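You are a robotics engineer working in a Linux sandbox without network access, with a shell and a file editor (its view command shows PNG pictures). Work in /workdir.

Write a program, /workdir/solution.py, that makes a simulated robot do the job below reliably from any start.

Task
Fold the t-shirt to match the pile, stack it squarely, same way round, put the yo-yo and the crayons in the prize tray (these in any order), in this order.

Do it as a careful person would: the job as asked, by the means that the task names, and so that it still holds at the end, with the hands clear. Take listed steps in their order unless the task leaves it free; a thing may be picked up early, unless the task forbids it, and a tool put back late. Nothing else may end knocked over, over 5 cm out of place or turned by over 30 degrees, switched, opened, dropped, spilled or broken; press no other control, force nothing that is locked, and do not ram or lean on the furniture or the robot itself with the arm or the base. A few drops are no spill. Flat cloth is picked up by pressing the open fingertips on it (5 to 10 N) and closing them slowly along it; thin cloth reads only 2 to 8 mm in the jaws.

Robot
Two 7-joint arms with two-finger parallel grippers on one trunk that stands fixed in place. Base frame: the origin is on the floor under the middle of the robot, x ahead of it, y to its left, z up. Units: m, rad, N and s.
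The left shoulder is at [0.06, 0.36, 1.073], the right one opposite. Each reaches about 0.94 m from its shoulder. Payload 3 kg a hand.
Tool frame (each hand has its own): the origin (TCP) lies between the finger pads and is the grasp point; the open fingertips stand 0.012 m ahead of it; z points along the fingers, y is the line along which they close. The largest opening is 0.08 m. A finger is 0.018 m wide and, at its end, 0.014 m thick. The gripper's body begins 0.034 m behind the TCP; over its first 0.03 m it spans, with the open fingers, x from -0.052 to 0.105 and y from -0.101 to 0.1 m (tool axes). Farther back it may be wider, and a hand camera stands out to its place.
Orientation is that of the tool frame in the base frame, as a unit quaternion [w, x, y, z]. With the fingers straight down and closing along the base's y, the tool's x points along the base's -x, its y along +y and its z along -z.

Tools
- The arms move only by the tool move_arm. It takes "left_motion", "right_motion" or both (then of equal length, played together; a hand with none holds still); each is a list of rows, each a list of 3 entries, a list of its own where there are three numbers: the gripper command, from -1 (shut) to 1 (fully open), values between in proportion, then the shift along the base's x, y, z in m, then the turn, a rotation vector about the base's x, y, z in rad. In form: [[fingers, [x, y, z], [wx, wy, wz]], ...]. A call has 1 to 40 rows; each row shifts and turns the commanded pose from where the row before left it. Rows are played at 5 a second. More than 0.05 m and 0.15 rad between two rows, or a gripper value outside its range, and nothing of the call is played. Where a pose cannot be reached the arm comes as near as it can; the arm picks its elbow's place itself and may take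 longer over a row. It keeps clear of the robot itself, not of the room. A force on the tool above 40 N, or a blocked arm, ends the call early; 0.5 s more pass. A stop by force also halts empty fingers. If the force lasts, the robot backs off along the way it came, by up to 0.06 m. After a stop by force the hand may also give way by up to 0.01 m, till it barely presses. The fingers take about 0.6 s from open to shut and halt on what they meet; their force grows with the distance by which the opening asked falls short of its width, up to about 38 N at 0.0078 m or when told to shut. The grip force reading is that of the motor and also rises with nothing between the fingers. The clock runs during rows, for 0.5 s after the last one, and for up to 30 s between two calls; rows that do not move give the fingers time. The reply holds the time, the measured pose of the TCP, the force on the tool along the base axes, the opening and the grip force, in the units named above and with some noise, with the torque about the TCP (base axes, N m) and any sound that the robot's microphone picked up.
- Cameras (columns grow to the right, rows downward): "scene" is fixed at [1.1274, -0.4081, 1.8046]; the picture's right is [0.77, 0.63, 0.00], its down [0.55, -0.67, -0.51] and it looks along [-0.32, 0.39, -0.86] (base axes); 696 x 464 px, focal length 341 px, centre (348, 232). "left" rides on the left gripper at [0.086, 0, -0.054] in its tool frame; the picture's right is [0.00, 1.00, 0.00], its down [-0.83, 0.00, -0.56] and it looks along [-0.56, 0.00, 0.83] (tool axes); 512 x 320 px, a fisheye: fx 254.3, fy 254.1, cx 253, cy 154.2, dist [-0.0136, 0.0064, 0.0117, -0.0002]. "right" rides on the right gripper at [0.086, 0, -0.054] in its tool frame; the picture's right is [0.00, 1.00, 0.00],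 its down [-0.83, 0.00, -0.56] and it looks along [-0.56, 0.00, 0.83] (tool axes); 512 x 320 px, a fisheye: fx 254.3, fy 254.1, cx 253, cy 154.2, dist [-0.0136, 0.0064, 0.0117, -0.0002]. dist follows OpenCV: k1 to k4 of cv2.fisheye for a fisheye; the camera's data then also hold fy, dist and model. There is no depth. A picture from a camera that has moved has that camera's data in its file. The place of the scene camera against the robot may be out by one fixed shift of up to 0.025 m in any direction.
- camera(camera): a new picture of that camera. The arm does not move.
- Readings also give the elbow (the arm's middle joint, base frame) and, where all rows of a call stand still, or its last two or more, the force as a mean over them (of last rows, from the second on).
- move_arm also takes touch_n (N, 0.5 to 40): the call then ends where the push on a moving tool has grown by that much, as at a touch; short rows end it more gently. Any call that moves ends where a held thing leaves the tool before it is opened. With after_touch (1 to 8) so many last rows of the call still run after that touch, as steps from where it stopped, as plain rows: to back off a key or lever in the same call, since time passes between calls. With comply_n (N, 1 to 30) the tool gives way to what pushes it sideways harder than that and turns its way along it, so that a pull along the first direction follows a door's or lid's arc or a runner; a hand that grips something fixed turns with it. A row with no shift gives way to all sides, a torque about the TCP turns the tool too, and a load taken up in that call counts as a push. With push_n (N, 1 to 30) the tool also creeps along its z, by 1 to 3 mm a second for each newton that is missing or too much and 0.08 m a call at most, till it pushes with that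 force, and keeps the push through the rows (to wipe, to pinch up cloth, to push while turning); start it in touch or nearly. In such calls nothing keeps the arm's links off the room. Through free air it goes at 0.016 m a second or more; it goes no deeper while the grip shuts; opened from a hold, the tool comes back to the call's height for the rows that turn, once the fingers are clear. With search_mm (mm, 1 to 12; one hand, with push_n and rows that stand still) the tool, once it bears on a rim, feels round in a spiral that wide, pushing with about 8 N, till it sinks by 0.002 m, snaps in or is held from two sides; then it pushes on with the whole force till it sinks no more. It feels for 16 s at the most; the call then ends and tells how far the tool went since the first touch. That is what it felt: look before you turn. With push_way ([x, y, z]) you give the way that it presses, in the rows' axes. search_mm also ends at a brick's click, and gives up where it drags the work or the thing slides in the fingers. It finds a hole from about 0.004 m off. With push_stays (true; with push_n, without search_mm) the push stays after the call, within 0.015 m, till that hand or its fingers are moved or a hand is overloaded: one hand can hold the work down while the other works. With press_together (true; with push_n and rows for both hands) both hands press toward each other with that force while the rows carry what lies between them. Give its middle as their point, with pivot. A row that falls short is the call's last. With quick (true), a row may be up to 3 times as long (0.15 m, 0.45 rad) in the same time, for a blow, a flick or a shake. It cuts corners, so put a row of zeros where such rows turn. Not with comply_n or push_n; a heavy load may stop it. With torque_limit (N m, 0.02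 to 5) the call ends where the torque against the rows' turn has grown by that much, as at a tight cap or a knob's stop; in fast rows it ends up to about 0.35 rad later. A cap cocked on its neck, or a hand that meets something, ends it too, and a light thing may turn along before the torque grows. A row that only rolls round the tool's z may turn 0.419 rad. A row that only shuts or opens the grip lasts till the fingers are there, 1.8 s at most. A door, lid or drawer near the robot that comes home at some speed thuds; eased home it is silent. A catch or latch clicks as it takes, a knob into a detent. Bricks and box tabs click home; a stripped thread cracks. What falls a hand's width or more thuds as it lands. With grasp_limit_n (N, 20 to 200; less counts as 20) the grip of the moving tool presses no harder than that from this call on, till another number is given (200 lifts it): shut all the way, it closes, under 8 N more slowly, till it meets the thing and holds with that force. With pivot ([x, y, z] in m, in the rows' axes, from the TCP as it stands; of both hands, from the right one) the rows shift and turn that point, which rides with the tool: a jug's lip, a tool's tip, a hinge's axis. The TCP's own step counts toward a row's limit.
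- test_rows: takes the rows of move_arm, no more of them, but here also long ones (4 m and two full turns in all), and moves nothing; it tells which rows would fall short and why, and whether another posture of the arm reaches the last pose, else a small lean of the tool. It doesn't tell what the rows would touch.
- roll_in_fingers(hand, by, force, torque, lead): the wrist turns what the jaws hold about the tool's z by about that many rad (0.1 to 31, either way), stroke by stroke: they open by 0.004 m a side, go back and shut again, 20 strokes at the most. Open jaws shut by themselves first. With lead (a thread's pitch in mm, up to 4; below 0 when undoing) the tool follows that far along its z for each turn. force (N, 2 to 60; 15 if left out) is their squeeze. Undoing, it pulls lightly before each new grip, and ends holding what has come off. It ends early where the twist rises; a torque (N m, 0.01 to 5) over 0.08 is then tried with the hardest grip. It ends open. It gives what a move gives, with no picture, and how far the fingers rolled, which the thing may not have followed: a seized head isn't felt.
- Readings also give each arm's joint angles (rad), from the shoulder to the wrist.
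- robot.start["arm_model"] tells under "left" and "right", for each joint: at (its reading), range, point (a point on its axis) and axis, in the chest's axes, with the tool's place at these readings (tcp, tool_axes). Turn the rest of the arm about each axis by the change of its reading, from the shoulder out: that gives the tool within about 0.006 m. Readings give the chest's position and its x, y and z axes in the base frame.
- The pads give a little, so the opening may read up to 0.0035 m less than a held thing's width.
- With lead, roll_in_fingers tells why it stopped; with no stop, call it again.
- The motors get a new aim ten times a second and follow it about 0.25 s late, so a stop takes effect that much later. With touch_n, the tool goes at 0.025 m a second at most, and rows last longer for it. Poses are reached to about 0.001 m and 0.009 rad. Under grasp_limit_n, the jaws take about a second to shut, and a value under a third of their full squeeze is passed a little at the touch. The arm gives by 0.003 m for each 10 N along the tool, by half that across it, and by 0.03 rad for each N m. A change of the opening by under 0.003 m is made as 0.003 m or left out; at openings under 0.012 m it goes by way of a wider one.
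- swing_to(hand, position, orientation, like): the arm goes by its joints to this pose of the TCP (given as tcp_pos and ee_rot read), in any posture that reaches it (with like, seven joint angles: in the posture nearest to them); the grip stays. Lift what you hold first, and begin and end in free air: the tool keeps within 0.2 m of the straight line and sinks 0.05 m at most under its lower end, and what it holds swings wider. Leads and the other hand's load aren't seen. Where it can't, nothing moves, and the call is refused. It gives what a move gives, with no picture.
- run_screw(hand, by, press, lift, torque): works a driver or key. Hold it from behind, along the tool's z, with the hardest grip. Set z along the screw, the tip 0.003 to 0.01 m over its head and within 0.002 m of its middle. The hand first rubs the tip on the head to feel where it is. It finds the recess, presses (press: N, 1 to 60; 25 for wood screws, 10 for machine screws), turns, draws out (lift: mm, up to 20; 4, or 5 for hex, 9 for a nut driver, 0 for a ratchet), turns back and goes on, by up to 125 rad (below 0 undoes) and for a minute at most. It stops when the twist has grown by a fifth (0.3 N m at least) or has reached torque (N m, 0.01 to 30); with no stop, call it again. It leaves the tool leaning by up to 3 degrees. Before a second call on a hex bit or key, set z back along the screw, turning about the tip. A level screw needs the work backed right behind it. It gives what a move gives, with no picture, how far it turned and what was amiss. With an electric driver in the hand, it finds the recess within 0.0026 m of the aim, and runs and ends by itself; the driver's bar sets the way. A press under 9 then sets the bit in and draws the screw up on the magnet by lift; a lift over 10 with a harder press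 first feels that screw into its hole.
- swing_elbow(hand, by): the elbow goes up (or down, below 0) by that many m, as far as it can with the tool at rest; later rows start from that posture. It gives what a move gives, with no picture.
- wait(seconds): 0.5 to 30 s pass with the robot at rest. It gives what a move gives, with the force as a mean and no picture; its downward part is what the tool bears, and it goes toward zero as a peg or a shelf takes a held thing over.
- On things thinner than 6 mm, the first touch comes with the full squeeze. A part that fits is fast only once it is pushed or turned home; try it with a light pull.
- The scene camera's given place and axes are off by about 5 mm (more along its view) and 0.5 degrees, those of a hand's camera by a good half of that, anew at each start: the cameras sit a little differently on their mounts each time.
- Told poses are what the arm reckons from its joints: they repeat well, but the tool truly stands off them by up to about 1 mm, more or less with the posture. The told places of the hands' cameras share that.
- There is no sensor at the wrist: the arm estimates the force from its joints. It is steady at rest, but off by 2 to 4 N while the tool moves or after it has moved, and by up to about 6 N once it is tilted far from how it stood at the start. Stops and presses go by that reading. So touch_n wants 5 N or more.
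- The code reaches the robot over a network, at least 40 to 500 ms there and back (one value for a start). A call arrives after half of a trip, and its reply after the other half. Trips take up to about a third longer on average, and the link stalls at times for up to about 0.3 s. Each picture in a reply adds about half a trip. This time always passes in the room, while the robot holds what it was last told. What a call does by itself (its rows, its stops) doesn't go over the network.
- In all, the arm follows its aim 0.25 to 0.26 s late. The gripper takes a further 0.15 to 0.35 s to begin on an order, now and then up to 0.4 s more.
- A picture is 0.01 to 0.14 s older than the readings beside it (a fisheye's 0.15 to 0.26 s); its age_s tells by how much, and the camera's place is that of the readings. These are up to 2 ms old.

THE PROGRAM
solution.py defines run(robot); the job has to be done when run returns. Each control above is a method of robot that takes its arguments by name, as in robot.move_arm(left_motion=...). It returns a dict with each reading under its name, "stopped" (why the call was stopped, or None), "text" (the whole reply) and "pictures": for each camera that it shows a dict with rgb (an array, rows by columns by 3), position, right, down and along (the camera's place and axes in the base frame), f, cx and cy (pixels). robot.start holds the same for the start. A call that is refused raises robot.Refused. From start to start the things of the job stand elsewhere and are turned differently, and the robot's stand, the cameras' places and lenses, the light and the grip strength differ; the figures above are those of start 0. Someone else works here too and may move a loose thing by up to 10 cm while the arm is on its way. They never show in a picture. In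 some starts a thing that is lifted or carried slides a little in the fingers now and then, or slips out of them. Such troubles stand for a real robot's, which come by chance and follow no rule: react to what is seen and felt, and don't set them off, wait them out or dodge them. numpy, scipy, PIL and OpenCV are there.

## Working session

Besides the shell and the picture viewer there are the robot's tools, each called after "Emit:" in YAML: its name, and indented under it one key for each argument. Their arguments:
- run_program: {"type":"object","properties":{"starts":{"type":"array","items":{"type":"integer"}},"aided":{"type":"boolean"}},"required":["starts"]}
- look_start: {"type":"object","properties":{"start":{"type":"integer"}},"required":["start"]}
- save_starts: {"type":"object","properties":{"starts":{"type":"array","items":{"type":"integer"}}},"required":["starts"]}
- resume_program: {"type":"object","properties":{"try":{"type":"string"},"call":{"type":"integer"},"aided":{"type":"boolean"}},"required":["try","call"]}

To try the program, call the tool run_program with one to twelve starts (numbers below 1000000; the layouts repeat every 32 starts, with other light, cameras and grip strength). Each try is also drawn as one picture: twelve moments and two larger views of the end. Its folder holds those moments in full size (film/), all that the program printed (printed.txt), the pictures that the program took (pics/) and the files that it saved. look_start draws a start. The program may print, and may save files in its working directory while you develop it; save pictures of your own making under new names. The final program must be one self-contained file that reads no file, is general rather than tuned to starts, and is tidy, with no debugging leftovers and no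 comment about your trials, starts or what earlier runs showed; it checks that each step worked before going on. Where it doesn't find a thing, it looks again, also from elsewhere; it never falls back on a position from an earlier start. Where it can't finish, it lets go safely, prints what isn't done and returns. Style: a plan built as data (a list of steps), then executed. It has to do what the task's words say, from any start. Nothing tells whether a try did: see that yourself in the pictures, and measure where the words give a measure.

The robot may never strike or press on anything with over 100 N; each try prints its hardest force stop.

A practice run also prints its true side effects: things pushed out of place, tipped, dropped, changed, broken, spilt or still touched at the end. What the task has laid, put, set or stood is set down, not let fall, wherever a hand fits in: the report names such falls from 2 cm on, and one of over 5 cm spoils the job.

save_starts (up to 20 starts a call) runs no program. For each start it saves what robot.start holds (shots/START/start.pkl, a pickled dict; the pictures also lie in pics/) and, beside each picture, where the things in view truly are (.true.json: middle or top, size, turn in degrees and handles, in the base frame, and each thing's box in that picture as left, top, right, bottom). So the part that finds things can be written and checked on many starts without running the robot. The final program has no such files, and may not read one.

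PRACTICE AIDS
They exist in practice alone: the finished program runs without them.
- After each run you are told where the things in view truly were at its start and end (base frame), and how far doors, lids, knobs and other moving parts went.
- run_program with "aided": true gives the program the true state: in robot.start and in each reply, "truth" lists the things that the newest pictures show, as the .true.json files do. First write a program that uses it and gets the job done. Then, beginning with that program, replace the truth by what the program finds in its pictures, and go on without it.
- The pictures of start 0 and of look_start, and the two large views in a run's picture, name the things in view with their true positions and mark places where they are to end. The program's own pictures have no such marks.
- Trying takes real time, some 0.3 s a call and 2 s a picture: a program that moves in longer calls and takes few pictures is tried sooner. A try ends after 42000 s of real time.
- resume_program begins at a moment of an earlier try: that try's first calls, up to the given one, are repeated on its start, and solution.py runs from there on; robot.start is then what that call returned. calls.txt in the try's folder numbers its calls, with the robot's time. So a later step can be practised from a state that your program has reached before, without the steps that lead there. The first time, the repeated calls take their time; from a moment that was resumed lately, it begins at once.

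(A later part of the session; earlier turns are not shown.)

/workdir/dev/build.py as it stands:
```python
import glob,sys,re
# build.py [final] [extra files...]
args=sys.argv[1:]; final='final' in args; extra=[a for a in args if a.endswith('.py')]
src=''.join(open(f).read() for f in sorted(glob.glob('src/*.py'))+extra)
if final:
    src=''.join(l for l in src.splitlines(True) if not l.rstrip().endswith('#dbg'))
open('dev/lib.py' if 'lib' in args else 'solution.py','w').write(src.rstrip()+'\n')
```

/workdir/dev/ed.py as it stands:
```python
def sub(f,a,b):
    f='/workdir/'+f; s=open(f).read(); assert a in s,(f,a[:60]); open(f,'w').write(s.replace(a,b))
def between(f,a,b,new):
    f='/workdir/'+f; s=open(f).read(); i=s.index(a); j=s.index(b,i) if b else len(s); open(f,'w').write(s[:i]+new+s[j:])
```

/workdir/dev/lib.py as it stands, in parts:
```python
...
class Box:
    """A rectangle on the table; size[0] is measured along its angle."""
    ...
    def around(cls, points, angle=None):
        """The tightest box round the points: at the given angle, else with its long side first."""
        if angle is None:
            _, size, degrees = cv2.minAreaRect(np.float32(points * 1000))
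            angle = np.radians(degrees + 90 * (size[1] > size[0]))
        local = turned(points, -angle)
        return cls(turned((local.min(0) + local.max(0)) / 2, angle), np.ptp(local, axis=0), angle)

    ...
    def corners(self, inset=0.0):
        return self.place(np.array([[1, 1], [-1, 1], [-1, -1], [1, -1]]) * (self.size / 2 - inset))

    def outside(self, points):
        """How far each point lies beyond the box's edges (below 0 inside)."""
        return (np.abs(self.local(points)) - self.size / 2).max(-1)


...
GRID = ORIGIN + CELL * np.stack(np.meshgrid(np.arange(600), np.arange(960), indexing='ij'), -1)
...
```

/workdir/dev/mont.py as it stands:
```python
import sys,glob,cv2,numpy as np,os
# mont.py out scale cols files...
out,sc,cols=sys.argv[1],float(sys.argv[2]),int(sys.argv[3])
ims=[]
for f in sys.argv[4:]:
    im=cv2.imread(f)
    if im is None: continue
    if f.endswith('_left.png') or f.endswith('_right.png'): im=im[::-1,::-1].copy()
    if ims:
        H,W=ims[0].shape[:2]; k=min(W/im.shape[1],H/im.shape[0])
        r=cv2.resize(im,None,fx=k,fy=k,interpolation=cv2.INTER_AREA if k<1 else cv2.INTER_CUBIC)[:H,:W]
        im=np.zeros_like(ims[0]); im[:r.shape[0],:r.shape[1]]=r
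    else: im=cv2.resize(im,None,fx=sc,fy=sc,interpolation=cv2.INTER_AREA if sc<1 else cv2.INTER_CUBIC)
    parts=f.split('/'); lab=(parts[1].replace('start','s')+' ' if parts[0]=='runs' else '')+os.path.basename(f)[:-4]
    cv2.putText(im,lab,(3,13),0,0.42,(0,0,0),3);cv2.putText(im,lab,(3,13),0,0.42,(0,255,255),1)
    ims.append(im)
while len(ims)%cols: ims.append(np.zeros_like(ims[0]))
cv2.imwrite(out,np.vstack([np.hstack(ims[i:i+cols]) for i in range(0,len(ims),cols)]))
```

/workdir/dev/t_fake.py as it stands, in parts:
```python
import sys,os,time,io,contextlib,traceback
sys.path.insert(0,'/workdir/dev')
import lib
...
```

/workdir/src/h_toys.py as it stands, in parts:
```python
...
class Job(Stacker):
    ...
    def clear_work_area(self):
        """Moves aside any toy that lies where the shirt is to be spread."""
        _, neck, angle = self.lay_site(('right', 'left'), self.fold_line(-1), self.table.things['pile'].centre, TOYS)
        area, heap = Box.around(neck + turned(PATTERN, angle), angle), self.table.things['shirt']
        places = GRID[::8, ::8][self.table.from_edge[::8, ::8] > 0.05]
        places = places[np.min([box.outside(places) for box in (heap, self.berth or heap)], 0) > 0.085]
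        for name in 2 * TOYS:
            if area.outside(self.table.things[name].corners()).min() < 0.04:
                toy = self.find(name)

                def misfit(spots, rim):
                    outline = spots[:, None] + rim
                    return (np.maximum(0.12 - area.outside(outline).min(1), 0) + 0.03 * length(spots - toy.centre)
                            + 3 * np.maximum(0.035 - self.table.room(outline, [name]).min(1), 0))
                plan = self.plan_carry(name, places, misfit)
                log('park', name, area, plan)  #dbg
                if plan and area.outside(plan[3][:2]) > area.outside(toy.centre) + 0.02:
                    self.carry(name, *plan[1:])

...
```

View /workdir/tmp/m.png

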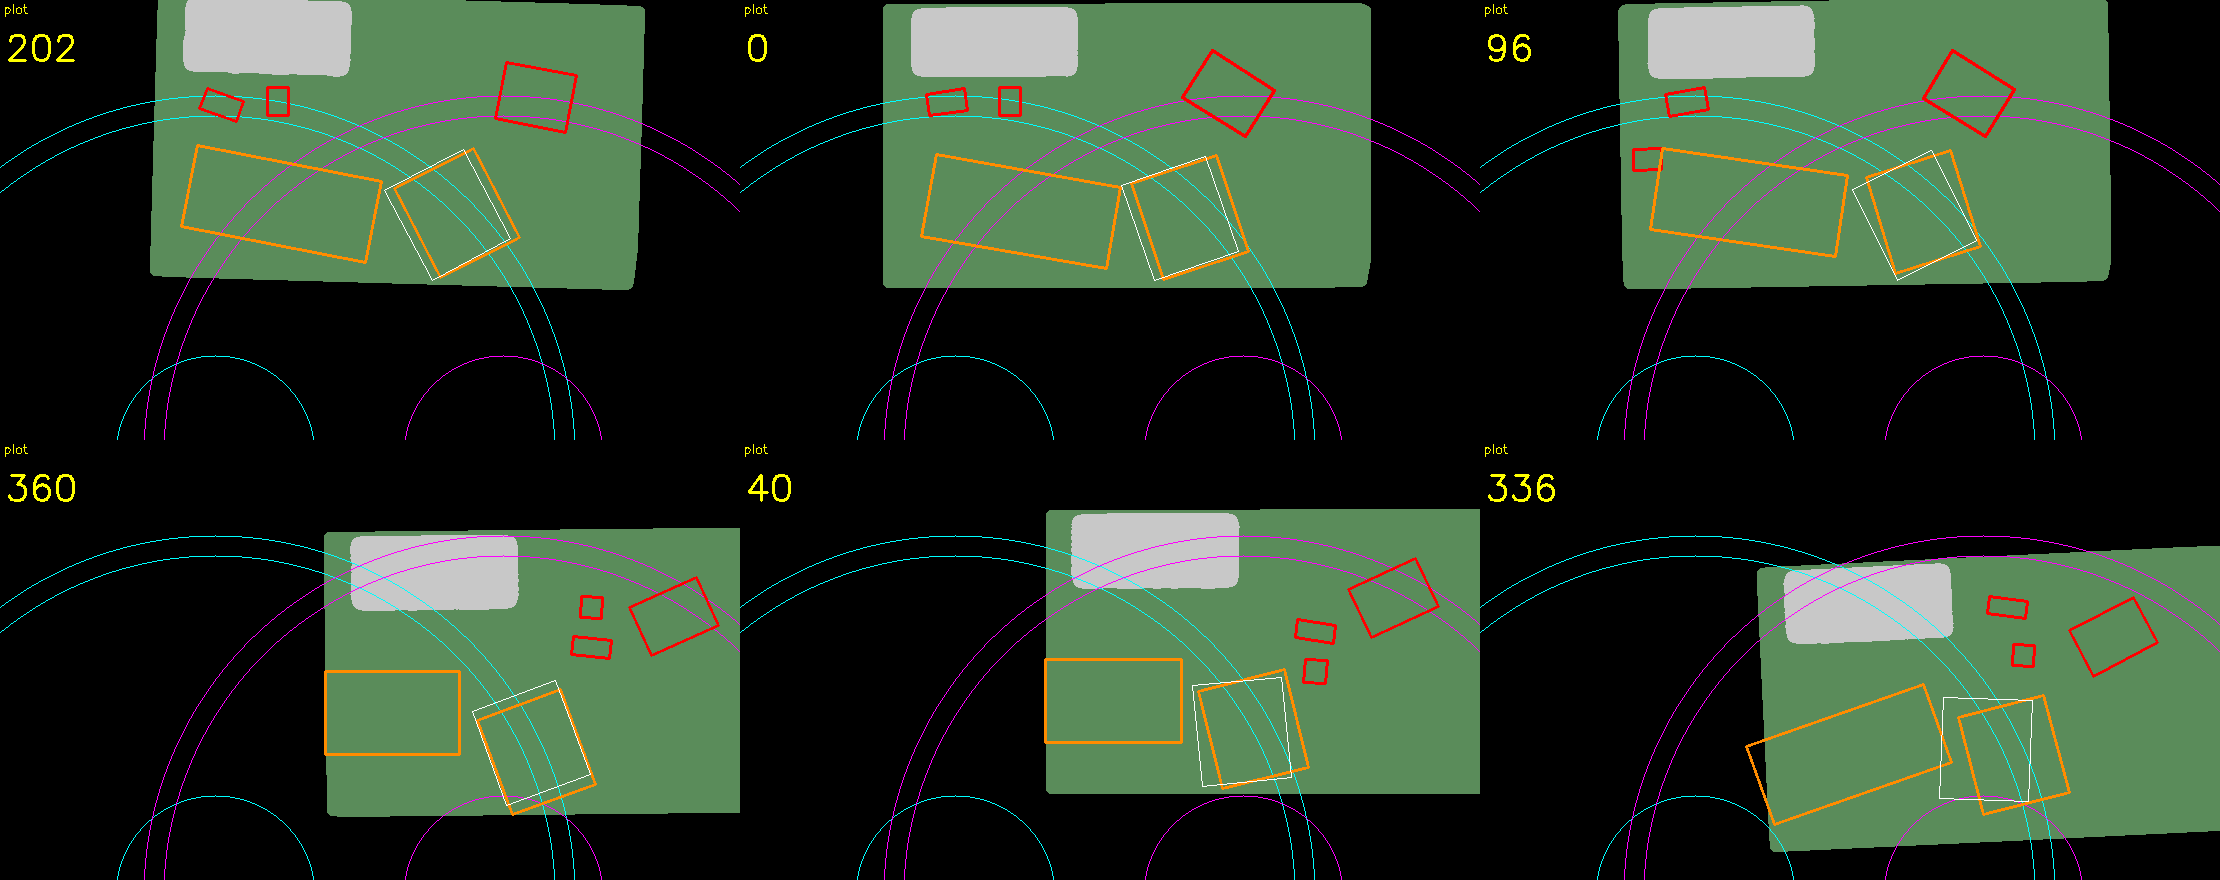

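```bash
cd /workdir && cat > tmp/e1.py <<'EOF'
import sys; sys.path.insert(0,'/workdir/dev')
from ed import *
sub('src/h_toys.py',"""        places = GRID[::8, ::8][self.table.from_edge[::8, ::8] > 0.05]
        places = places[np.min([box.outside(places) for box in (heap, self.berth or heap)], 0) > 0.085]
""","""        lane = Box.around(np.vstack([self.home.corners(), (self.berth or self.home).corners()]))
        places = GRID[::8, ::8][self.table.from_edge[::8, ::8] > 0.05]
        places = places[np.minimum(heap.outside(places), lane.outside(places)) > 0.08]
""")
EOF
python3 tmp/e1.py && python3 dev/build.py lib && OMP_NUM_THREADS=1 timeout 570 python3 dev/t_fake.py 40 360 336 31 107 21 $(seq 300 324) 2>&1 | cut -c1-260
```

```text
40 23s sim420 cr17 yr17 diag flat side strip one!edge turned cr17 cr29 yr21 toys2 off[0.016 0.005] All done.
360 22s sim403 cr17 yr17 diag flat side strip one!edge turned cr21 yr21 toys2 off[0.015 0.005] All done.
336 26s sim390 cr17 yr17 diag flat!leaf side strip one!edge turned cr21 yr21 toys2 off[0.015 0.005] All done.
31 28s sim431 cl17 yr17 diag flat side strip one turned cl17 cr21 yr21 toys2 off[0.015 0.005] All done.
107 24s sim397 yr17 cl17 diag flat!crayons side strip one turned cr21 yr21 toys2 off[0.015 0.005] All done.
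21 24s sim402 yr17 diag flat side strip turned cl17 cr21 yr21 toys2 off[0.016 0.005] All done.
300 27s sim395 cl17 yr17 diag flat side strip turned cl17 cr21 yr21 toys2 off[0.015 0.004] All done.
301 30s sim406 cl17 yl17 diag flat side strip turned cl17 cr21 yl17 yr21 toys2 off[0.015 0.006] All done.
302 31s sim384 cl17 yr17 diag flat side strip turned cl17 cr21 yr21 toys2 off[0.015 0.006] All done.
303 30s sim383 cl17 yr17 diag flat side strip turned cl17 cr21 yr21 toys2 off[0.014 0.004] All done.
304 24s sim396 cr17 yr17 diag flat!leaf side strip one turned cr21 yr21 toys2 off[0.015 0.004] All done.
305 22s sim362 cr17 yr17 diag flat side strip turned cr21 yr21 toys2 off[0.014 0.005] All done.
306 25s sim386 yl17 diag flat side strip turned cl17 cr21 yl17 yr21 toys2 off[0.015 0.006] All done.
307 25s sim384 cl17 yr17 diag flat side strip turned cl17 cr21 yr21 toys2 off[0.015 0.004] All done.
308 26s sim381 cl17 yr17 diag flat side strip turned cl17 cr21 yr21 toys2 off[0.015 0.006] All done.
309 26s sim406 yr17 diag flat side strip turned cl17 cr21 yr21 toys2 off[0.015 0.005] All done.
310 28s sim391 cl17 yr17 diag flat side strip turned cl17 cr21 yr21 toys2 off[0.015 0.006] All done.
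311 30s sim406 cl17 yr17 diag flat side strip turned cl17 cr21 yr21 toys2 off[0.016 0.006] All done.
312 26s sim362 yl17 diag flat side strip turned cl17 cr21 yr21 toys2 off[0.015 0.006] All done.
313 32s sim389 cl17 yr17 diag flat side strip turned cl17 cr21 yr21 toys2 off[0.016 0.006] All done.
314 28s sim364 cr17 yr17 diag flat side strip turned cr21 yr21 toys2 off[0.014 0.005] All done.
315 28s sim386 cl17 yr17 diag flat side strip turned cl17 cr21 yr21 toys2 off[0.015 0.005] All done.
316 18s sim201 yl17 diag flat side strip toys0 off[0.054 0.386] Trouble: there is no room for the pile where both hands reach|Trouble: there is no room for the pile where both hands reach|Trouble: there is no room for the pile where both hands reach|Not done: 
317 31s sim397 cl17 yr17 diag flat side strip turned cl17 cr21 yr21 toys2 off[0.015 0.004] All done.
318 30s sim352 yl17 diag flat side strip turned cl17 cr21 yl17 yr21 toys2 off[0.015 0.005] All done.
319 29s sim352 yl17 diag flat side strip turned cl17 cr21 yl17 yr21 toys2 off[0.015 0.005] All done.
320 24s sim355 yl17 one diag flat side strip turned cl17 cr21 yl21 toys2 off[0.015 0.006] All done.
321 15s sim275 yl17 one diag!crayons one!edge flat!pile+edge one!edge toys0 off[-0.356  0.278] Trouble: the cloth is out of reach|Trouble: the shirt is not in sight|Trouble: the shirt is not in sight|Trouble: the shirt is not in sight|Not done: lay the shirt f
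322 22s sim365 cr17 yr17 diag flat side strip turned cr21 yr21 toys2 off[0.014 0.005] All done.
323 22s sim381 cr17 yr17 diag flat side strip turned cr29 yr21 toys2 off[0.015 0.006] All done.
324 24s sim406 cl17 yl17 diag flat side strip turned cl21 yl17 yr21 toys2 off[0.015 0.005] All done.
```

```bash
cd /workdir && grep -n "berth\|push\|final\|trouble\|plan_lay\|park\|^pile\|strip" tmp/f_start316/log.txt | cut -c1-220;  grep -n "berth\|plan_lay\|park" tmp/f_start107/log.txt | cut -c1-320; python3 dev/mont.py tmp/m.png 1 3 tmp/f_start{316,107,321}/plot.png
```

```text
21:pile Box(centre=array([ 0.36 , -0.378]), size=array([0.252, 0.222]), angle=np.float64(-0.3740164740195997))
22:berth None
27:park yo-yo Box(centre=array([0.525, 0.004]), size=array([0.473, 0.528]), angle=np.float64(4.559917415339364)) (np.float64(0.009566431903524197), 'left', array([ 0.619,  0.106,  0.765, -1.309, -0.   ,  0.   ]), array([
67:plan_lay ('right', 'left') 0.0036843480772051603 [ 0.505 -0.255] -1.723267891840222 [-0.988  0.152]
110:   strip Box(centre=array([ 0.552, -0.041]), size=array([0.471, 0.206]), angle=np.float64(-1.752852545389791)) widths [np.float64(0.194), np.float64(0.197), np.float64(0.199), np.float64(0.203), np.float64(0.205)] pr
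112:trouble there is no room for the pile where both hands reach
117:pile Box(centre=array([ 0.36 , -0.378]), size=array([0.251, 0.221]), angle=np.float64(-0.3777767243207375))
119:trouble there is no room for the pile where both hands reach
124:pile Box(centre=array([ 0.36 , -0.378]), size=array([0.251, 0.221]), angle=np.float64(-0.3798374783722407))
126:trouble there is no room for the pile where both hands reach
22:berth Box(centre=array([ 0.506, -0.372]), size=array([0.252, 0.222]), angle=np.float64(0.32746902701173186))
27:park crayons Box(centre=array([0.492, 0.017]), size=array([0.473, 0.528]), angle=np.float64(4.900745259604017)) (np.float64(0.7820893969341126), 'left', array([ 0.675,  0.23 ,  0.749, -1.26 ,  0.122, -0.381]), array([0.66 , 0.24 , 0.749, 0.184, 0.393, 0.073]))
31:park yo-yo Box(centre=array([0.492, 0.017]), size=array([0.473, 0.528]), angle=np.float64(4.900745259604017)) (np.float64(0.010380550614594721), 'right', array([ 0.693, -0.03 ,  0.749,  1.047, -0.   , -0.   ]), array([ 0.74 , -0.34 ,  0.749,  1.096, -0.   , -0.   ]))
45:park crayons Box(centre=array([0.492, 0.017]), size=array([0.473, 0.528]), angle=np.float64(4.900745259604017)) (np.float64(0.7801431586103709), 'left', array([ 0.675,  0.23 ,  0.749, -1.249,  0.126, -0.379]), array([ 0.7  , -0.18 ,  0.749, -0.566,  0.338, -0.214]))
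85:plan_lay ('right', 'left') 0.09180071850687836 [ 0.505 -0.3  ] -1.682440047575569 [-0.994  0.111]
132:berth Box(centre=array([ 0.506, -0.372]), size=array([0.252, 0.222]), angle=np.float64(0.32746902701173186)) [0.014 0.119] [np.float64(0.62), np.float64(0.58), np.float64(0.7), np.float64(0.62), np.float64(0.65), np.float64(0.68)]
```

View /workdir/tmp/m.png

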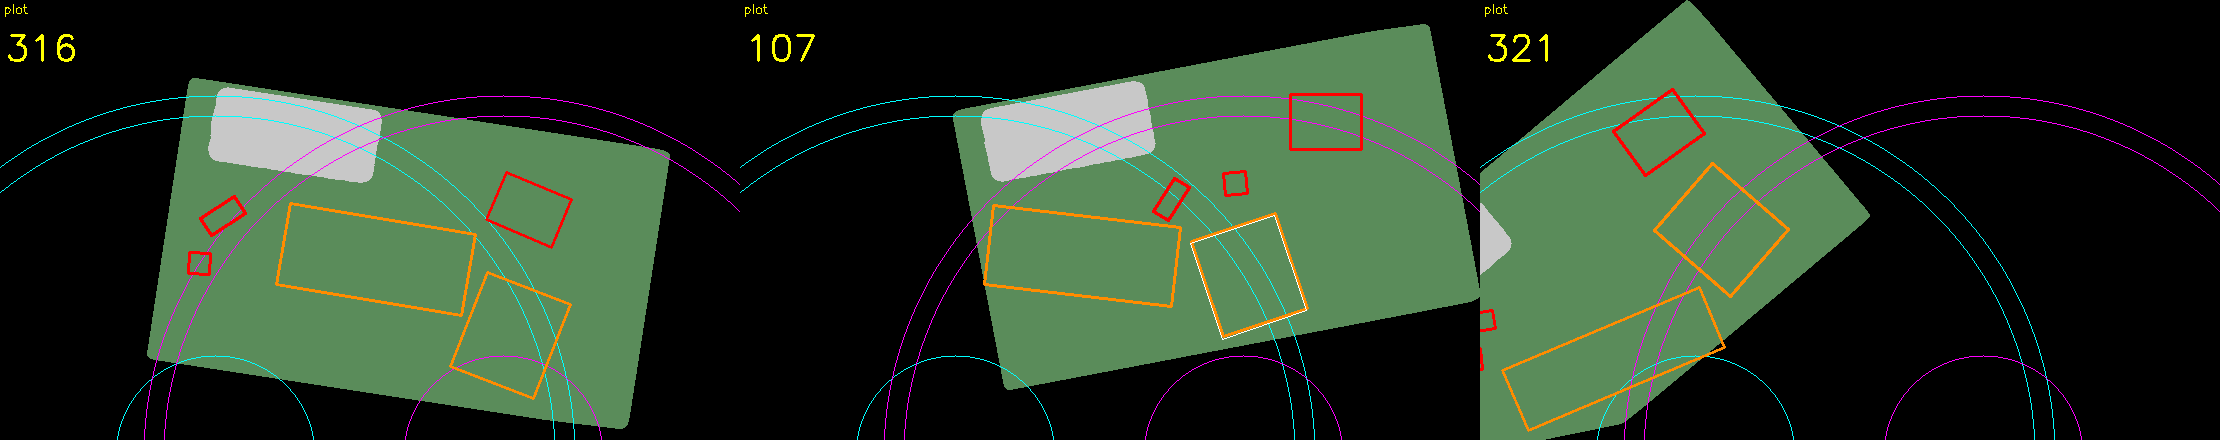

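```bash
cd /workdir && sed -i 's/for name in 2 \* TOYS:/for name in 3 * TOYS:/' src/h_toys.py && python3 dev/build.py lib && python3 dev/build.py && rm -rf old/src_027 && cp -r src old/src_027 && (OMP_NUM_THREADS=1 nohup python3 dev/t_fake.py all > tmp/all.txt 2>&1 &)
```

```text
(no output)
```

Emit:
run_program:
  starts: [212,213,214,215,216,217,218,219,220,221,222,223]

```text
start 212: the program ran to its end; ended at 551 s after 218 calls; force stops 0; side effects: none; picture: runs/031_start212/film.png
truly, at the start (base frame, m): orange t-shirt middle [0.563, 0.263, 0.766], its own corners (two of the hem, then the upper outer ends) [[0.577, 0.205, 0.745], [0.535, 0.239, 0.741], [0.598, 0.268, 0.74], [0.419, 0.285, 0.746]], the middle of its top edge [0.532, 0.309, 0.741], 21% lying open; yo-yo middle [0.741, 0.219, 0.755], turned 97.0 degrees; tray top [0.919, -0.325, 0.743], turned -80.0 degrees; crayons middle [0.803, 0.388, 0.749], turned -56.0 degrees; folded orange t-shirt middle [0.575, -0.386, 0.77], turned -94.0 degrees; folded orange t-shirt middle [0.572, -0.398, 0.75], turned -96.0 degrees; prize tray middle [0.919, -0.325, 0.754], turned -80.0 degrees
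truly, at the end (base frame, m): orange t-shirt middle [0.558, -0.374, 0.796], its own corners (two of the hem, then the upper outer ends) [[0.692, -0.326, 0.788], [0.653, -0.412, 0.786], [0.585, -0.393, 0.796], [0.615, -0.373, 0.79]], the middle of its top edge [0.672, -0.406, 0.796], 28% lying open; yo-yo middle [0.904, -0.297, 0.759], turned 154.0 degrees; tray top [0.919, -0.325, 0.743], turned -80.0 degrees; crayons middle [0.924, -0.359, 0.753], turned -11.0 degrees
Trouble: a move ended early (stopped in row 5 (left hand): the held thing left the tool; the commanded pose is now the measured one)
Trouble: a move ended early (stopped in row 5 (right hand): the held thing left the tool; the commanded pose is now the measured one)
All done.

start 213: the program ran to its end; ended at 474 s after 180 calls; force stops 0; side effects: none; picture: runs/031_start213/film.png
truly, at the start (base frame, m): orange t-shirt middle [0.581, 0.139, 0.769], its own corners (two of the hem, then the upper outer ends) [[0.605, 0.084, 0.748], [0.558, 0.11, 0.744], [0.615, 0.149, 0.744], [0.435, 0.135, 0.749]], the middle of its top edge [0.542, 0.178, 0.744], 21% lying open; yo-yo middle [0.749, 0.011, 0.758], turned -65.0 degrees; tray top [0.892, -0.49, 0.746], turned -106.0 degrees; crayons middle [0.83, 0.143, 0.752], turned -95.0 degrees; folded orange t-shirt middle [0.547, -0.512, 0.774], turned -78.0 degrees; folded orange t-shirt middle [0.549, -0.514, 0.753], turned -81.0 degrees
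truly, at the end (base frame, m): orange t-shirt middle [0.545, -0.508, 0.797], its own corners (two of the hem, then the upper outer ends) [[0.658, -0.44, 0.791], [0.667, -0.542, 0.79], [0.584, -0.531, 0.789], [0.596, -0.507, 0.793]], the middle of its top edge [0.658, -0.482, 0.789], 28% lying open; yo-yo middle [0.86, -0.519, 0.762], turned -4.0 degrees; tray top [0.887, -0.491, 0.746], turned -107.0 degrees; crayons middle [0.904, -0.461, 0.756], turned -16.0 degrees
Trouble: a move ended early (None)
All done.

start 214: the program ran to its end; ended at 474 s after 178 calls; force stops 0; side effects: none; picture: runs/031_start214/film.png
truly, at the start (base frame, m): orange t-shirt middle [0.448, 0.119, 0.76], its own corners (two of the hem, then the upper outer ends) [[0.488, 0.074, 0.74], [0.435, 0.084, 0.736], [0.477, 0.139, 0.736], [0.31, 0.07, 0.741]], the middle of its top edge [0.399, 0.144, 0.736], 20% lying open; yo-yo middle [0.605, 0.04, 0.75], turned -77.0 degrees; tray top [0.66, -0.607, 0.738], turned -82.0 degrees; crayons middle [0.678, 0.257, 0.744], turned 108.0 degrees; pizza box leaflet middle [0.844, 0.112, 0.867], turned -91.0 degrees
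truly, at the end (base frame, m): orange t-shirt middle [0.413, -0.529, 0.788], its own corners (two of the hem, then the upper outer ends) [[0.525, -0.48, 0.781], [0.506, -0.579, 0.789], [0.446, -0.528, 0.782], [0.48, -0.488, 0.784]], the middle of its top edge [0.532, -0.552, 0.775], 29% lying open; yo-yo middle [0.666, -0.636, 0.754], turned -49.0 degrees; tray top [0.66, -0.607, 0.738], turned -82.0 degrees; crayons middle [0.653, -0.57, 0.748], turned 169.0 degrees
All done.

start 215: the program ran to its end; ended at 500 s after 192 calls; force stops 0; side effects: none; picture: runs/031_start215/film.png
truly, at the start (base frame, m): orange t-shirt middle [0.647, 0.638, 0.764], its own corners (two of the hem, then the upper outer ends) [[0.681, 0.589, 0.743], [0.629, 0.605, 0.739], [0.677, 0.654, 0.739], [0.504, 0.606, 0.744]], the middle of its top edge [0.601, 0.669, 0.739], 20% lying open; yo-yo middle [0.873, 0.525, 0.753], turned -123.0 degrees; tray top [0.852, 0.031, 0.741], turned -92.0 degrees; crayons middle [0.828, 0.738, 0.747], turned -12.0 degrees; folded orange t-shirt middle [0.63, -0.076, 0.769], turned -86.0 degrees; folded orange t-shirt middle [0.631, -0.082, 0.748], turned -88.0 degrees; prize tray middle [0.852, 0.031, 0.752], turned -92.0 degrees
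truly, at the end (base frame, m): orange t-shirt middle [0.608, -0.079, 0.793], its own corners (two of the hem, then the upper outer ends) [[0.726, 0.001, 0.788], [0.706, -0.061, 0.784], [0.649, -0.047, 0.784], [0.67, -0.046, 0.787]], the middle of its top edge [0.728, -0.096, 0.803], 27% lying open; yo-yo middle [0.847, -0.007, 0.757], turned -46.0 degrees; tray top [0.871, 0.028, 0.741], turned -85.0 degrees; crayons middle [0.861, 0.782, 0.747], turned -7.0 degrees
Trouble: the crayons is out of reach
Trouble: the crayons is out of reach
Trouble: the crayons is out of reach
Trouble: the crayons is out of reach
Trouble: the crayons is out of reach
Trouble: the crayons is out of reach
Trouble: the crayons is not in the tray
Trouble: the crayons is out of reach
Trouble: the crayons is not in the tray
Not done: put the crayons in the tray; put the crayons in the tray; see that both toys lie in the tray

start 216: the program ran to its end; ended at 515 s after 195 calls; force stops 0; side effects: none; picture: runs/031_start216/film.png
truly, at the start (base frame, m): orange t-shirt middle [0.59, 0.145, 0.772], its own corners (two of the hem, then the upper outer ends) [[0.616, 0.091, 0.751], [0.568, 0.115, 0.747], [0.623, 0.156, 0.747], [0.444, 0.137, 0.753]], the middle of its top edge [0.55, 0.184, 0.747], 20% lying open; yo-yo middle [0.79, 0.054, 0.762], turned -92.0 degrees; tray top [0.914, -0.55, 0.75], turned -100.0 degrees; crayons middle [0.727, 0.266, 0.756], turned -52.0 degrees; folded orange t-shirt middle [0.633, -0.536, 0.777], turned -90.0 degrees; folded orange t-shirt middle [0.631, -0.547, 0.756], turned -93.0 degrees
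truly, at the end (base frame, m): orange t-shirt middle [0.604, -0.523, 0.802], its own corners (two of the hem, then the upper outer ends) [[0.731, -0.476, 0.794], [0.719, -0.575, 0.792], [0.635, -0.521, 0.804], [0.651, -0.491, 0.803]], the middle of its top edge [0.717, -0.54, 0.803], 27% lying open; yo-yo middle [0.888, -0.506, 0.766], turned 2.0 degrees; tray top [0.911, -0.545, 0.75], turned -99.0 degrees; crayons middle [0.901, -0.581, 0.76], turned 171.0 degrees
All done.

start 217: the program ran to its end; ended at 466 s after 187 calls; force stops 0; side effects: none; picture: runs/031_start217/film.png
truly, at the start (base frame, m): orange t-shirt middle [0.476, 0.149, 0.761], its own corners (two of the hem, then the upper outer ends) [[0.5, 0.095, 0.74], [0.453, 0.12, 0.736], [0.509, 0.16, 0.735], [0.33, 0.144, 0.741]], the middle of its top edge [0.436, 0.188, 0.736], 20% lying open; yo-yo middle [0.717, 0.103, 0.75], turned -106.0 degrees; tray top [0.806, -0.494, 0.738], turned -89.0 degrees; crayons middle [0.694, 0.315, 0.744], turned -134.0 degrees; pizza box leaflet middle [0.89, 0.153, 0.867], turned -88.0 degrees; folded orange t-shirt middle [0.518, -0.459, 0.765], turned -96.0 degrees; folded orange t-shirt middle [0.515, -0.474, 0.745], turned -99.0 degrees
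truly, at the end (base frame, m): orange t-shirt middle [0.52, -0.457, 0.789], its own corners (two of the hem, then the upper outer ends) [[0.618, -0.428, 0.795], [0.629, -0.525, 0.793], [0.558, -0.47, 0.781], [0.584, -0.444, 0.791]], the middle of its top edge [0.635, -0.473, 0.782], 28% lying open; yo-yo middle [0.81, -0.541, 0.754], turned -43.0 degrees; tray top [0.806, -0.494, 0.738], turned -89.0 degrees; crayons middle [0.808, -0.461, 0.748], turned -154.0 degrees
Trouble: a move ended early (stopped in row 21 (left hand): the held thing left the tool; the commanded pose is now the measured one)
All done.

start 218: the program ran to its end; ended at 470 s after 168 calls; force stops 0; side effects: none; picture: runs/031_start218/film.png
truly, at the start (base frame, m): orange t-shirt middle [0.43, 0.127, 0.771], its own corners (two of the hem, then the upper outer ends) [[0.464, 0.078, 0.75], [0.412, 0.095, 0.746], [0.461, 0.143, 0.745], [0.287, 0.098, 0.751]], the middle of its top edge [0.385, 0.159, 0.746], 20% lying open; yo-yo middle [0.66, 0.025, 0.76], turned 4.0 degrees; tray top [0.68, -0.553, 0.748], turned -130.0 degrees; crayons middle [0.582, 0.247, 0.754], turned 4.0 degrees; pizza box leaflet middle [0.82, 0.054, 0.877], turned -93.0 degrees
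truly, at the end (base frame, m): orange t-shirt middle [0.364, -0.523, 0.798], its own corners (two of the hem, then the upper outer ends) [[0.44, -0.454, 0.791], [0.482, -0.61, 0.804], [0.407, -0.522, 0.791], [0.413, -0.475, 0.793]], the middle of its top edge [0.485, -0.522, 0.787], 29% lying open; yo-yo middle [0.695, -0.534, 0.764], turned 8.0 degrees; tray top [0.68, -0.554, 0.748], turned -130.0 degrees; crayons middle [0.654, -0.58, 0.758], turned -41.0 degrees
All done.

start 219: the program ran to its end; ended at 459 s after 186 calls; force stops 0; side effects: none; picture: runs/031_start219/film.png
truly, at the start (base frame, m): orange t-shirt middle [0.424, 0.026, 0.773], its own corners (two of the hem, then the upper outer ends) [[0.457, -0.024, 0.753], [0.406, -0.007, 0.749], [0.455, 0.041, 0.748], [0.281, -0.003, 0.754]], the middle of its top edge [0.379, 0.058, 0.749], 20% lying open; yo-yo middle [0.656, -0.032, 0.763], turned 6.0 degrees; tray top [0.794, -0.706, 0.751], turned -63.0 degrees; crayons middle [0.664, 0.124, 0.757], turned -76.0 degrees; folded orange t-shirt middle [0.506, -0.613, 0.778], turned -83.0 degrees; pizza box leaflet middle [0.819, 0.024, 0.88], turned -83.0 degrees; folded orange t-shirt middle [0.505, -0.622, 0.757], turned -86.0 degrees
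truly, at the end (base frame, m): orange t-shirt middle [0.491, -0.617, 0.802], its own corners (two of the hem, then the upper outer ends) [[0.604, -0.566, 0.802], [0.592, -0.624, 0.797], [0.522, -0.618, 0.797], [0.535, -0.592, 0.793]], the middle of its top edge [0.6, -0.595, 0.795], 25% lying open; yo-yo middle [0.812, -0.736, 0.767], turned 127.0 degrees; tray top [0.794, -0.706, 0.751], turned -63.0 degrees; crayons middle [0.664, 0.124, 0.757], turned -76.0 degrees
Trouble: the tray is out of reach
Trouble: the tray is out of reach
Trouble: the tray is out of reach
Trouble: the tray is out of reach
Trouble: the tray is out of reach
Trouble: the tray is out of reach
Trouble: the crayons is not in the tray
Trouble: the tray is out of reach
Trouble: the crayons is not in the tray
Not done: put the crayons in the tray; put the crayons in the tray; see that both toys lie in the tray

start 220: the program ran to its end; ended at 439 s after 151 calls; force stops 0; side effects: none; picture: runs/031_start220/film.png
truly, at the start (base frame, m): orange t-shirt middle [0.524, 0.35, 0.76], its own corners (two of the hem, then the upper outer ends) [[0.545, 0.294, 0.739], [0.499, 0.322, 0.735], [0.558, 0.358, 0.735], [0.378, 0.354, 0.741]], the middle of its top edge [0.487, 0.391, 0.735], 21% lying open; yo-yo middle [0.623, 0.207, 0.75], turned -94.0 degrees; tray top [0.679, -0.324, 0.738], turned -113.0 degrees; crayons middle [0.665, 0.442, 0.744], turned -55.0 degrees; folded orange t-shirt middle [0.416, -0.386, 0.765], turned -93.0 degrees
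truly, at the end (base frame, m): orange t-shirt middle [0.41, -0.389, 0.789], its own corners (two of the hem, then the upper outer ends) [[0.537, -0.305, 0.78], [0.508, -0.411, 0.786], [0.454, -0.379, 0.786], [0.472, -0.344, 0.789]], the middle of its top edge [0.527, -0.4, 0.778], 28% lying open; yo-yo middle [0.666, -0.359, 0.754], turned -62.0 degrees; tray top [0.679, -0.324, 0.738], turned -113.0 degrees; crayons middle [0.692, -0.296, 0.748], turned -3.0 degrees
All done.

start 221: the program ran to its end; ended at 589 s after 239 calls; force stops 0; side effects: none; picture: runs/031_start221/film.png
truly, at the start (base frame, m): orange t-shirt middle [0.565, 0.384, 0.77], its own corners (two of the hem, then the upper outer ends) [[0.591, 0.33, 0.749], [0.543, 0.355, 0.745], [0.598, 0.396, 0.744], [0.42, 0.376, 0.75]], the middle of its top edge [0.525, 0.423, 0.745], 20% lying open; yo-yo middle [0.729, 0.242, 0.759], turned -80.0 degrees; tray top [0.862, -0.379, 0.747], turned -105.0 degrees; crayons middle [0.735, 0.459, 0.753], turned -110.0 degrees; folded orange t-shirt middle [0.541, -0.336, 0.774], turned -106.0 degrees; folded orange t-shirt middle [0.537, -0.344, 0.754], turned -109.0 degrees
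truly, at the end (base frame, m): orange t-shirt middle [0.527, -0.317, 0.799], its own corners (two of the hem, then the upper outer ends) [[0.663, -0.313, 0.791], [0.599, -0.4, 0.796], [0.559, -0.332, 0.789], [0.595, -0.306, 0.793]], the middle of its top edge [0.634, -0.354, 0.791], 28% lying open; yo-yo middle [0.845, -0.405, 0.763], turned -115.0 degrees; tray top [0.862, -0.379, 0.747], turned -105.0 degrees; crayons middle [0.868, -0.344, 0.757], turned 147.0 degrees
Trouble: a move ended early (stopped in row 4 (left hand): the held thing left the tool; the commanded pose is now the measured one)
Trouble: a move ended early (stopped in row 5 (left hand): the held thing left the tool; the commanded pose is now the measured one)
Trouble: a move ended early (stopped in row 5 (left hand): the held thing left the tool; the commanded pose is now the measured one)
Trouble: a move ended early (stopped in row 7 (left hand): the held thing left the tool; the commanded pose is now the measured one)
Trouble: a move ended early (stopped in row 25 (left hand): the held thing left the tool; the commanded pose is now the measured one)
All done.

start 222: the program ran to its end; ended at 396 s after 166 calls; force stops 0; side effects: none; picture: runs/031_start222/film.png
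truly, at the start (base frame, m): orange t-shirt middle [0.459, 0.268, 0.765], its own corners (two of the hem, then the upper outer ends) [[0.477, 0.211, 0.744], [0.433, 0.242, 0.74], [0.493, 0.275, 0.739], [0.313, 0.28, 0.745]], the middle of its top edge [0.424, 0.312, 0.74], 21% lying open; yo-yo middle [0.606, 0.137, 0.754], turned 4.0 degrees; tray top [0.678, -0.474, 0.742], turned -112.0 degrees; crayons middle [0.625, 0.374, 0.748], turned -97.0 degrees; pizza box leaflet middle [0.836, 0.195, 0.871], turned -93.0 degrees; prize tray middle [0.678, -0.474, 0.753], turned -112.0 degrees
truly, at the end (base frame, m): orange t-shirt middle [0.387, -0.449, 0.792], its own corners (two of the hem, then the upper outer ends) [[0.516, -0.418, 0.785], [0.481, -0.512, 0.794], [0.421, -0.466, 0.793], [0.44, -0.46, 0.793]], the middle of its top edge [0.494, -0.485, 0.781], 29% lying open; yo-yo middle [0.691, -0.434, 0.758], turned -4.0 degrees; tray top [0.678, -0.474, 0.742], turned -112.0 degrees; crayons middle [0.659, -0.505, 0.752], turned 180.0 degrees
All done.

start 223: the program ran to its end; ended at 437 s after 177 calls; force stops 0; side effects: none; picture: runs/031_start223/film.png
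truly, at the start (base frame, m): orange t-shirt middle [0.447, 0.111, 0.765], its own corners (two of the hem, then the upper outer ends) [[0.493, 0.073, 0.744], [0.439, 0.075, 0.741], [0.473, 0.135, 0.74], [0.318, 0.043, 0.746]], the middle of its top edge [0.395, 0.129, 0.741], 20% lying open; yo-yo middle [0.626, 0.037, 0.755], turned -60.0 degrees; tray top [0.818, -0.515, 0.743], turned -101.0 degrees; crayons middle [0.639, 0.143, 0.749], turned 111.0 degrees; prize tray middle [0.818, -0.515, 0.754], turned -101.0 degrees; pizza box leaflet middle [0.828, 0.103, 0.872], turned -84.0 degrees; folded orange t-shirt middle [0.494, -0.618, 0.77], turned -79.0 degrees; folded orange t-shirt middle [0.497, -0.622, 0.749], turned -82.0 degrees
truly, at the end (base frame, m): orange t-shirt middle [0.492, -0.627, 0.793], its own corners (two of the hem, then the upper outer ends) [[0.598, -0.579, 0.788], [0.612, -0.642, 0.784], [0.537, -0.613, 0.787], [0.555, -0.624, 0.792]], the middle of its top edge [0.605, -0.63, 0.787], 27% lying open; yo-yo middle [0.826, -0.484, 0.759], turned -30.0 degrees; tray top [0.818, -0.515, 0.743], turned -101.0 degrees; crayons middle [0.809, -0.55, 0.753], turned -171.0 degrees
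All done.
```

```bash
cd /workdir; for s in $(seq 212 223); do echo $s $(grep -h "^final" runs/031_start$s/log.txt | head -1 | cut -c1-230); done; python3 dev/t_top.py 2 runs/031_start2{12..23} >/dev/null; grep -vc "All done" tmp/all.txt; wc -l tmp/all.txt; grep -v "toys2 .* All done" tmp/all.txt | cut -c1-200; grep "!" tmp/all.txt | cut -c1-90
```

```text
212 final [0.226 0.205] [-0.11 -0.108] [0.12 0.112] size [0.232 0.219] out/edge/mid/turn [0.004 0.01 0.007 0.017] widths [0.197 0.214 0.218]
213 final [0.227 0.205] [-0.115 -0.103] [0.125 0.115] size [0.241 0.219] out/edge/mid/turn [0.008 0.012 0.002 0.015] widths [0.186 0.209 0.216]
214 final [0.233 0.21 ] [-0.116 -0.113] [0.13 0.106] size [0.246 0.219] out/edge/mid/turn [ 0.005 0.013 0.004 -0.013] widths [0.206 0.215 0.216]
215 final [0.229 0.207] [-0.127 -0.107] [0.108 0.097] size [0.236 0.205] out/edge/mid/turn [ 0.006 0.012 0.02 -0.039] widths [0.188 0.198 0.203]
216 final [0.233 0.209] [-0.123 -0.104] [0.112 0.109] size [0.233 0.212] out/edge/mid/turn [ 0.003 0.007 0.003 -0.026] widths [0.203 0.209 0.211]
217 final [0.231 0.208] [-0.111 -0.112] [0.134 0.109] size [0.245 0.221] out/edge/mid/turn [0.006 0.018 0.003 0.002] widths [0.199 0.213 0.221]
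218 final [0.231 0.21 ] [-0.122 -0.109] [0.122 0.118] size [0.244 0.227] out/edge/mid/turn [0.008 0.013 0.001 0.008] widths [0.205 0.214 0.224]
219 final [0.228 0.205] [-0.114 -0.095] [0.129 0.095] size [0.243 0.189] out/edge/mid/turn [0.001 0.015 0.002 0.009] widths [0.187 0.187 0.187]
220 final [0.23 0.207] [-0.12 -0.106] [0.123 0.108] size [0.243 0.214] out/edge/mid/turn [0.004 0.008 0.01 0.002] widths [0.198 0.21 0.213]
221 final [0.234 0.21 ] [-0.125 -0.105] [0.118 0.12 ] size [0.243 0.225] out/edge/mid/turn [0.005 0.015 0.004 0.008] widths [0.205 0.22 0.225]
222 final [0.23 0.209] [-0.125 -0.111] [0.115 0.119] size [0.24 0.23] out/edge/mid/turn [ 0.008 0.015 0.003 -0.005] widths [0.206 0.22 0.227]
223 final [0.228 0.207] [-0.116 -0.112] [0.12 0.099] size [0.236 0.211] out/edge/mid/turn [0.005 0.009 0.006 0.008] widths [0.191 0.205 0.21 ]
11
192 tmp/all.txt
0 21s sim435 diag flat side strip turned cl17 cr29 yl17 yr37 toys1 off[0.016 0.005] All done.
5 9s sim44  toys0 off[0.126 0.662] Trouble: not found: pile|Trouble: not found: pile|Not done: find the things on the table; feel the height of the table; measure the pile; move the toys out of the wa
69 6s sim91  toys0 off[0.029 0.691] Trouble: the print on the pile does not show|Trouble: the print on the pile does not show|Trouble: the print on the pile does not show|Not done: measure the pile; m
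97 10s sim173 yl17 one diag!pile+edge one!edge toys0 off[-0.361  0.343] Trouble: the shirt is not in sight|Trouble: the shirt is not in sight|Trouble: the shirt is not in sight|Trouble: the shirt is n
101 30s sim105 cl17 yl17 toys0 off[-0.024  0.658] Trouble: no corner of the shirt is within reach|Trouble: no corner of the shirt is within reach|Trouble: no corner of the shirt is within reach|Troubl
133 25s sim404 cr17 yr17 diag flat side strip turned cr17 cr21 yr21 toys1 off[0.015 0.005] All done.
165 9s sim48  toys0 off[0.05  0.703] Trouble: not found: pile|Trouble: not found: pile|Not done: find the things on the table; feel the height of the table; measure the pile; move the toys out of the 
208 9s sim42  toys0 off[0.04  0.609] Trouble: not found: pile|Trouble: not found: pile|Not done: find the things on the table; feel the height of the table; measure the pile; move the toys out of the 
316 19s sim201 yl17 diag flat side strip toys0 off[0.054 0.386] Trouble: there is no room for the pile where both hands reach|Trouble: there is no room for the pile where both hands reach|Trouble: the
321 19s sim275 yl17 one diag!crayons one!edge flat!pile+edge one!edge toys0 off[-0.356  0.278] Trouble: the cloth is out of reach|Trouble: the shirt is not in sight|Trouble: the shirt is not in sight|
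325 4s sim80  toys0 off[-0.023  0.701] Trouble: the print on the pile does not show|Trouble: the print on the pile does not show|Trouble: the print on the pile does not show|Not done: measure the pile
353 11s sim173 yl17 one diag!pile+edge one!edge toys0 off[-0.361  0.346] Trouble: the shirt is not in sight|Trouble: the shirt is not in sight|Trouble: the shirt is not in sight|Trouble: the shirt is 
357 4s sim80  toys0 off[-0.063  0.717] Trouble: the print on the pile does not show|Trouble: the print on the pile does not show|Trouble: the print on the pile does not show|Not done: measure the pile
2 22s sim389 cr17 yr17 diag flat side strip one!edge turned cr21 yr21 toys2 off[0.015 0.00
16 27s sim395 cr17 yr17 diag flat!leaf side strip one turned cr21 yr21 toys2 off[0.014 0.0
34 22s sim451 yr17 diag flat side strip one!edge turned cr17 cr37 yr21 toys2 off[0.014 0.0
40 22s sim420 cr17 yr17 diag flat side strip one!edge turned cr17 cr29 yr21 toys2 off[0.01
48 22s sim394 cr17 yr17 diag flat!leaf side strip one!edge turned cr21 yr21 toys2 off[0.01
60 31s sim412 yl17 diag flat side strip one!crayons turned cl17 cr21 yl17 yr21 toys2 off[0
66 23s sim448 yr17 diag flat side strip one!edge turned cr17 cr37 yr21 toys2 off[0.015 0.0
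72 23s sim399 cr17 yr17 diag flat side strip one!edge turned cr21 yr21 toys2 off[0.015 0.0
75 34s sim420 cl17 yr17 diag!yo-yo flat side strip one!crayons turned cl17 cr21 yr21 toys2
96 24s sim473 yl17 diag flat side strip one!yo-yo turned cl17 cr29 yl17 yr37 toys2 off[0.0
97 10s sim173 yl17 one diag!pile+edge one!edge toys0 off[-0.361  0.343] Trouble: the shirt
98 21s sim446 yr17 diag flat side strip one!edge turned cl17 cr37 yr21 toys2 off[0.015 0.0
104 32s sim461 cl17 yl17 diag flat side strip one!yo-yo turned cl17 cr37 yl17 yr21 toys2 o
304 25s sim396 cr17 yr17 diag flat!leaf side strip one turned cr21 yr21 toys2 off[0.015 0.
321 19s sim275 yl17 one diag!crayons one!edge flat!pile+edge one!edge toys0 off[-0.356  0.
328 40s sim461 cl17 yl17 diag flat side strip one!yo-yo turned cl17 cr37 yl17 yr21 toys2 o
336 29s sim390 cr17 yr17 diag flat!leaf side strip one!edge turned cr21 yr21 toys2 off[0.0
353 11s sim173 yl17 one diag!pile+edge one!edge toys0 off[-0.361  0.346] Trouble: the shir
360 25s sim403 cr17 yr17 diag flat side strip one!edge turned cr21 yr21 toys2 off[0.015 0.
368 31s sim390 cr17 yr17 diag flat!leaf side strip one!edge turned cr21 yr21 toys2 off[0.0Traceback (most recent call last):
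  File "/workdir/dev/t_top.py", line 7, in <module>
    d='/workdir/runs/'+run; t=open(d+'/log.txt').read()
                              ~~~~^^^^^^^^^^^^^^
FileNotFoundError: [Errno 2] No such file or directory: '/workdir/runs/runs/031_start212/log.txt'
```

View /workdir/tmp/m.png

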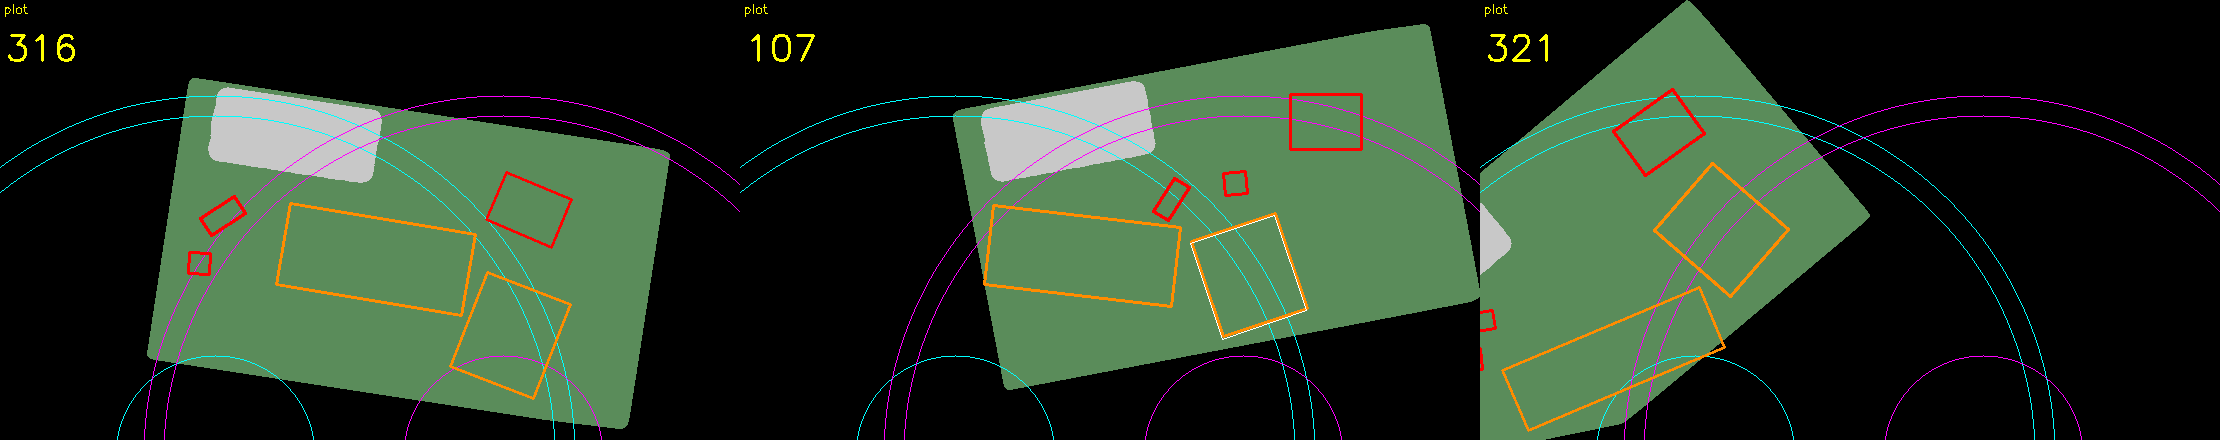

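```bash
cd /workdir && cat dev/shirts.py | head -20; python3 dev/shirts.py 031 1.0 4 $(seq 212 223)
```

```text
import subprocess,sys,glob,cv2
# shirts.py batch scale cols start...: every shirt picture of those runs
b,sc,cols=sys.argv[1:4]; fs=[]
for s in sys.argv[4:]:
    fs+=[f for f in sorted(glob.glob('runs/%s_start%s/o*.png'%(b,s))) if cv2.imread(f).shape[1]==300]
subprocess.run(['python3','dev/mont.py','tmp/m.png',sc,cols]+fs)
```

View /workdir/tmp/m.png

```text
read_image /workdir/tmp/m.png failed: ret.returncode=1, ret.stderr=b'convert: the picture is 1200x5760 pixels; each side may be at most 4096\n'
```

```bash
cd /workdir && cat dev/t_top.py; python3 dev/t_top.py 1 031_start2{12..23} | tail -3; python3 -c "
import cv2; print(cv2.imread('tmp/m.png').shape)"
```

```text
"""table/fixture masks of real runs"""
import sys,glob,re,pickle,os
sys.path.insert(0,'/workdir/dev')
from lib import *
ims=[]
for run in sys.argv[2:]:
    d='/workdir/runs/'+run; t=open(d+'/log.txt').read()
    names=re.findall(r'p\d\d\d_\w+',t[:t.index('table z')]); z=float(re.search(r'survey (\S+)',t)[1]); zf=float(re.search(r'table z (\S+)',t)[1])
    P=[Picture(pickle.load(open(f'{d}/{n}.pkl','rb'))) for n in names]
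    z=zf if os.environ.get('F') else z
    T=Table(P,z); acc=np.zeros(GRID.shape[:2]+(3,)); w=np.zeros(GRID.shape[:2])+1e-6
    for p in P:
        s=p.from_above(z)['seen']; acc+=cv2.remap(np.ascontiguousarray(p.rgb[...,::-1]),*p.pixels(at_height(GRID,z)),1)*s[...,None]; w+=s
    im=np.uint8(acc/w[...,None])
    for m,c in ((T.top,(255,0,0)),(T.fixtures,(0,0,255))):
        cv2.drawContours(im,cv2.findContours(np.uint8(m),0,1)[0],-1,c,3)
    for b in T.things.values(): cv2.polylines(im,[np.int32((b.corners()-ORIGIN)/CELL)[:,::-1].copy()],True,(255,255,255),2)
    im=cv2.resize(im[::-1,::-1][:480,80:-80],None,fx=float(sys.argv[1]),fy=float(sys.argv[1]),interpolation=3); cv2.putText(im,'%s %.3f %.3f'%(run,z,zf),(2,12),0,.4,(0,255,255)); ims.append(im)
c=min(4,len(ims)); ims+=[0*ims[0]]*(-len(ims)%c); cv2.imwrite('/workdir/tmp/m.png',np.vstack([np.hstack(ims[i:i+c]) for i in range(0,len(ims),c)]))
(1440, 3200, 3)
```

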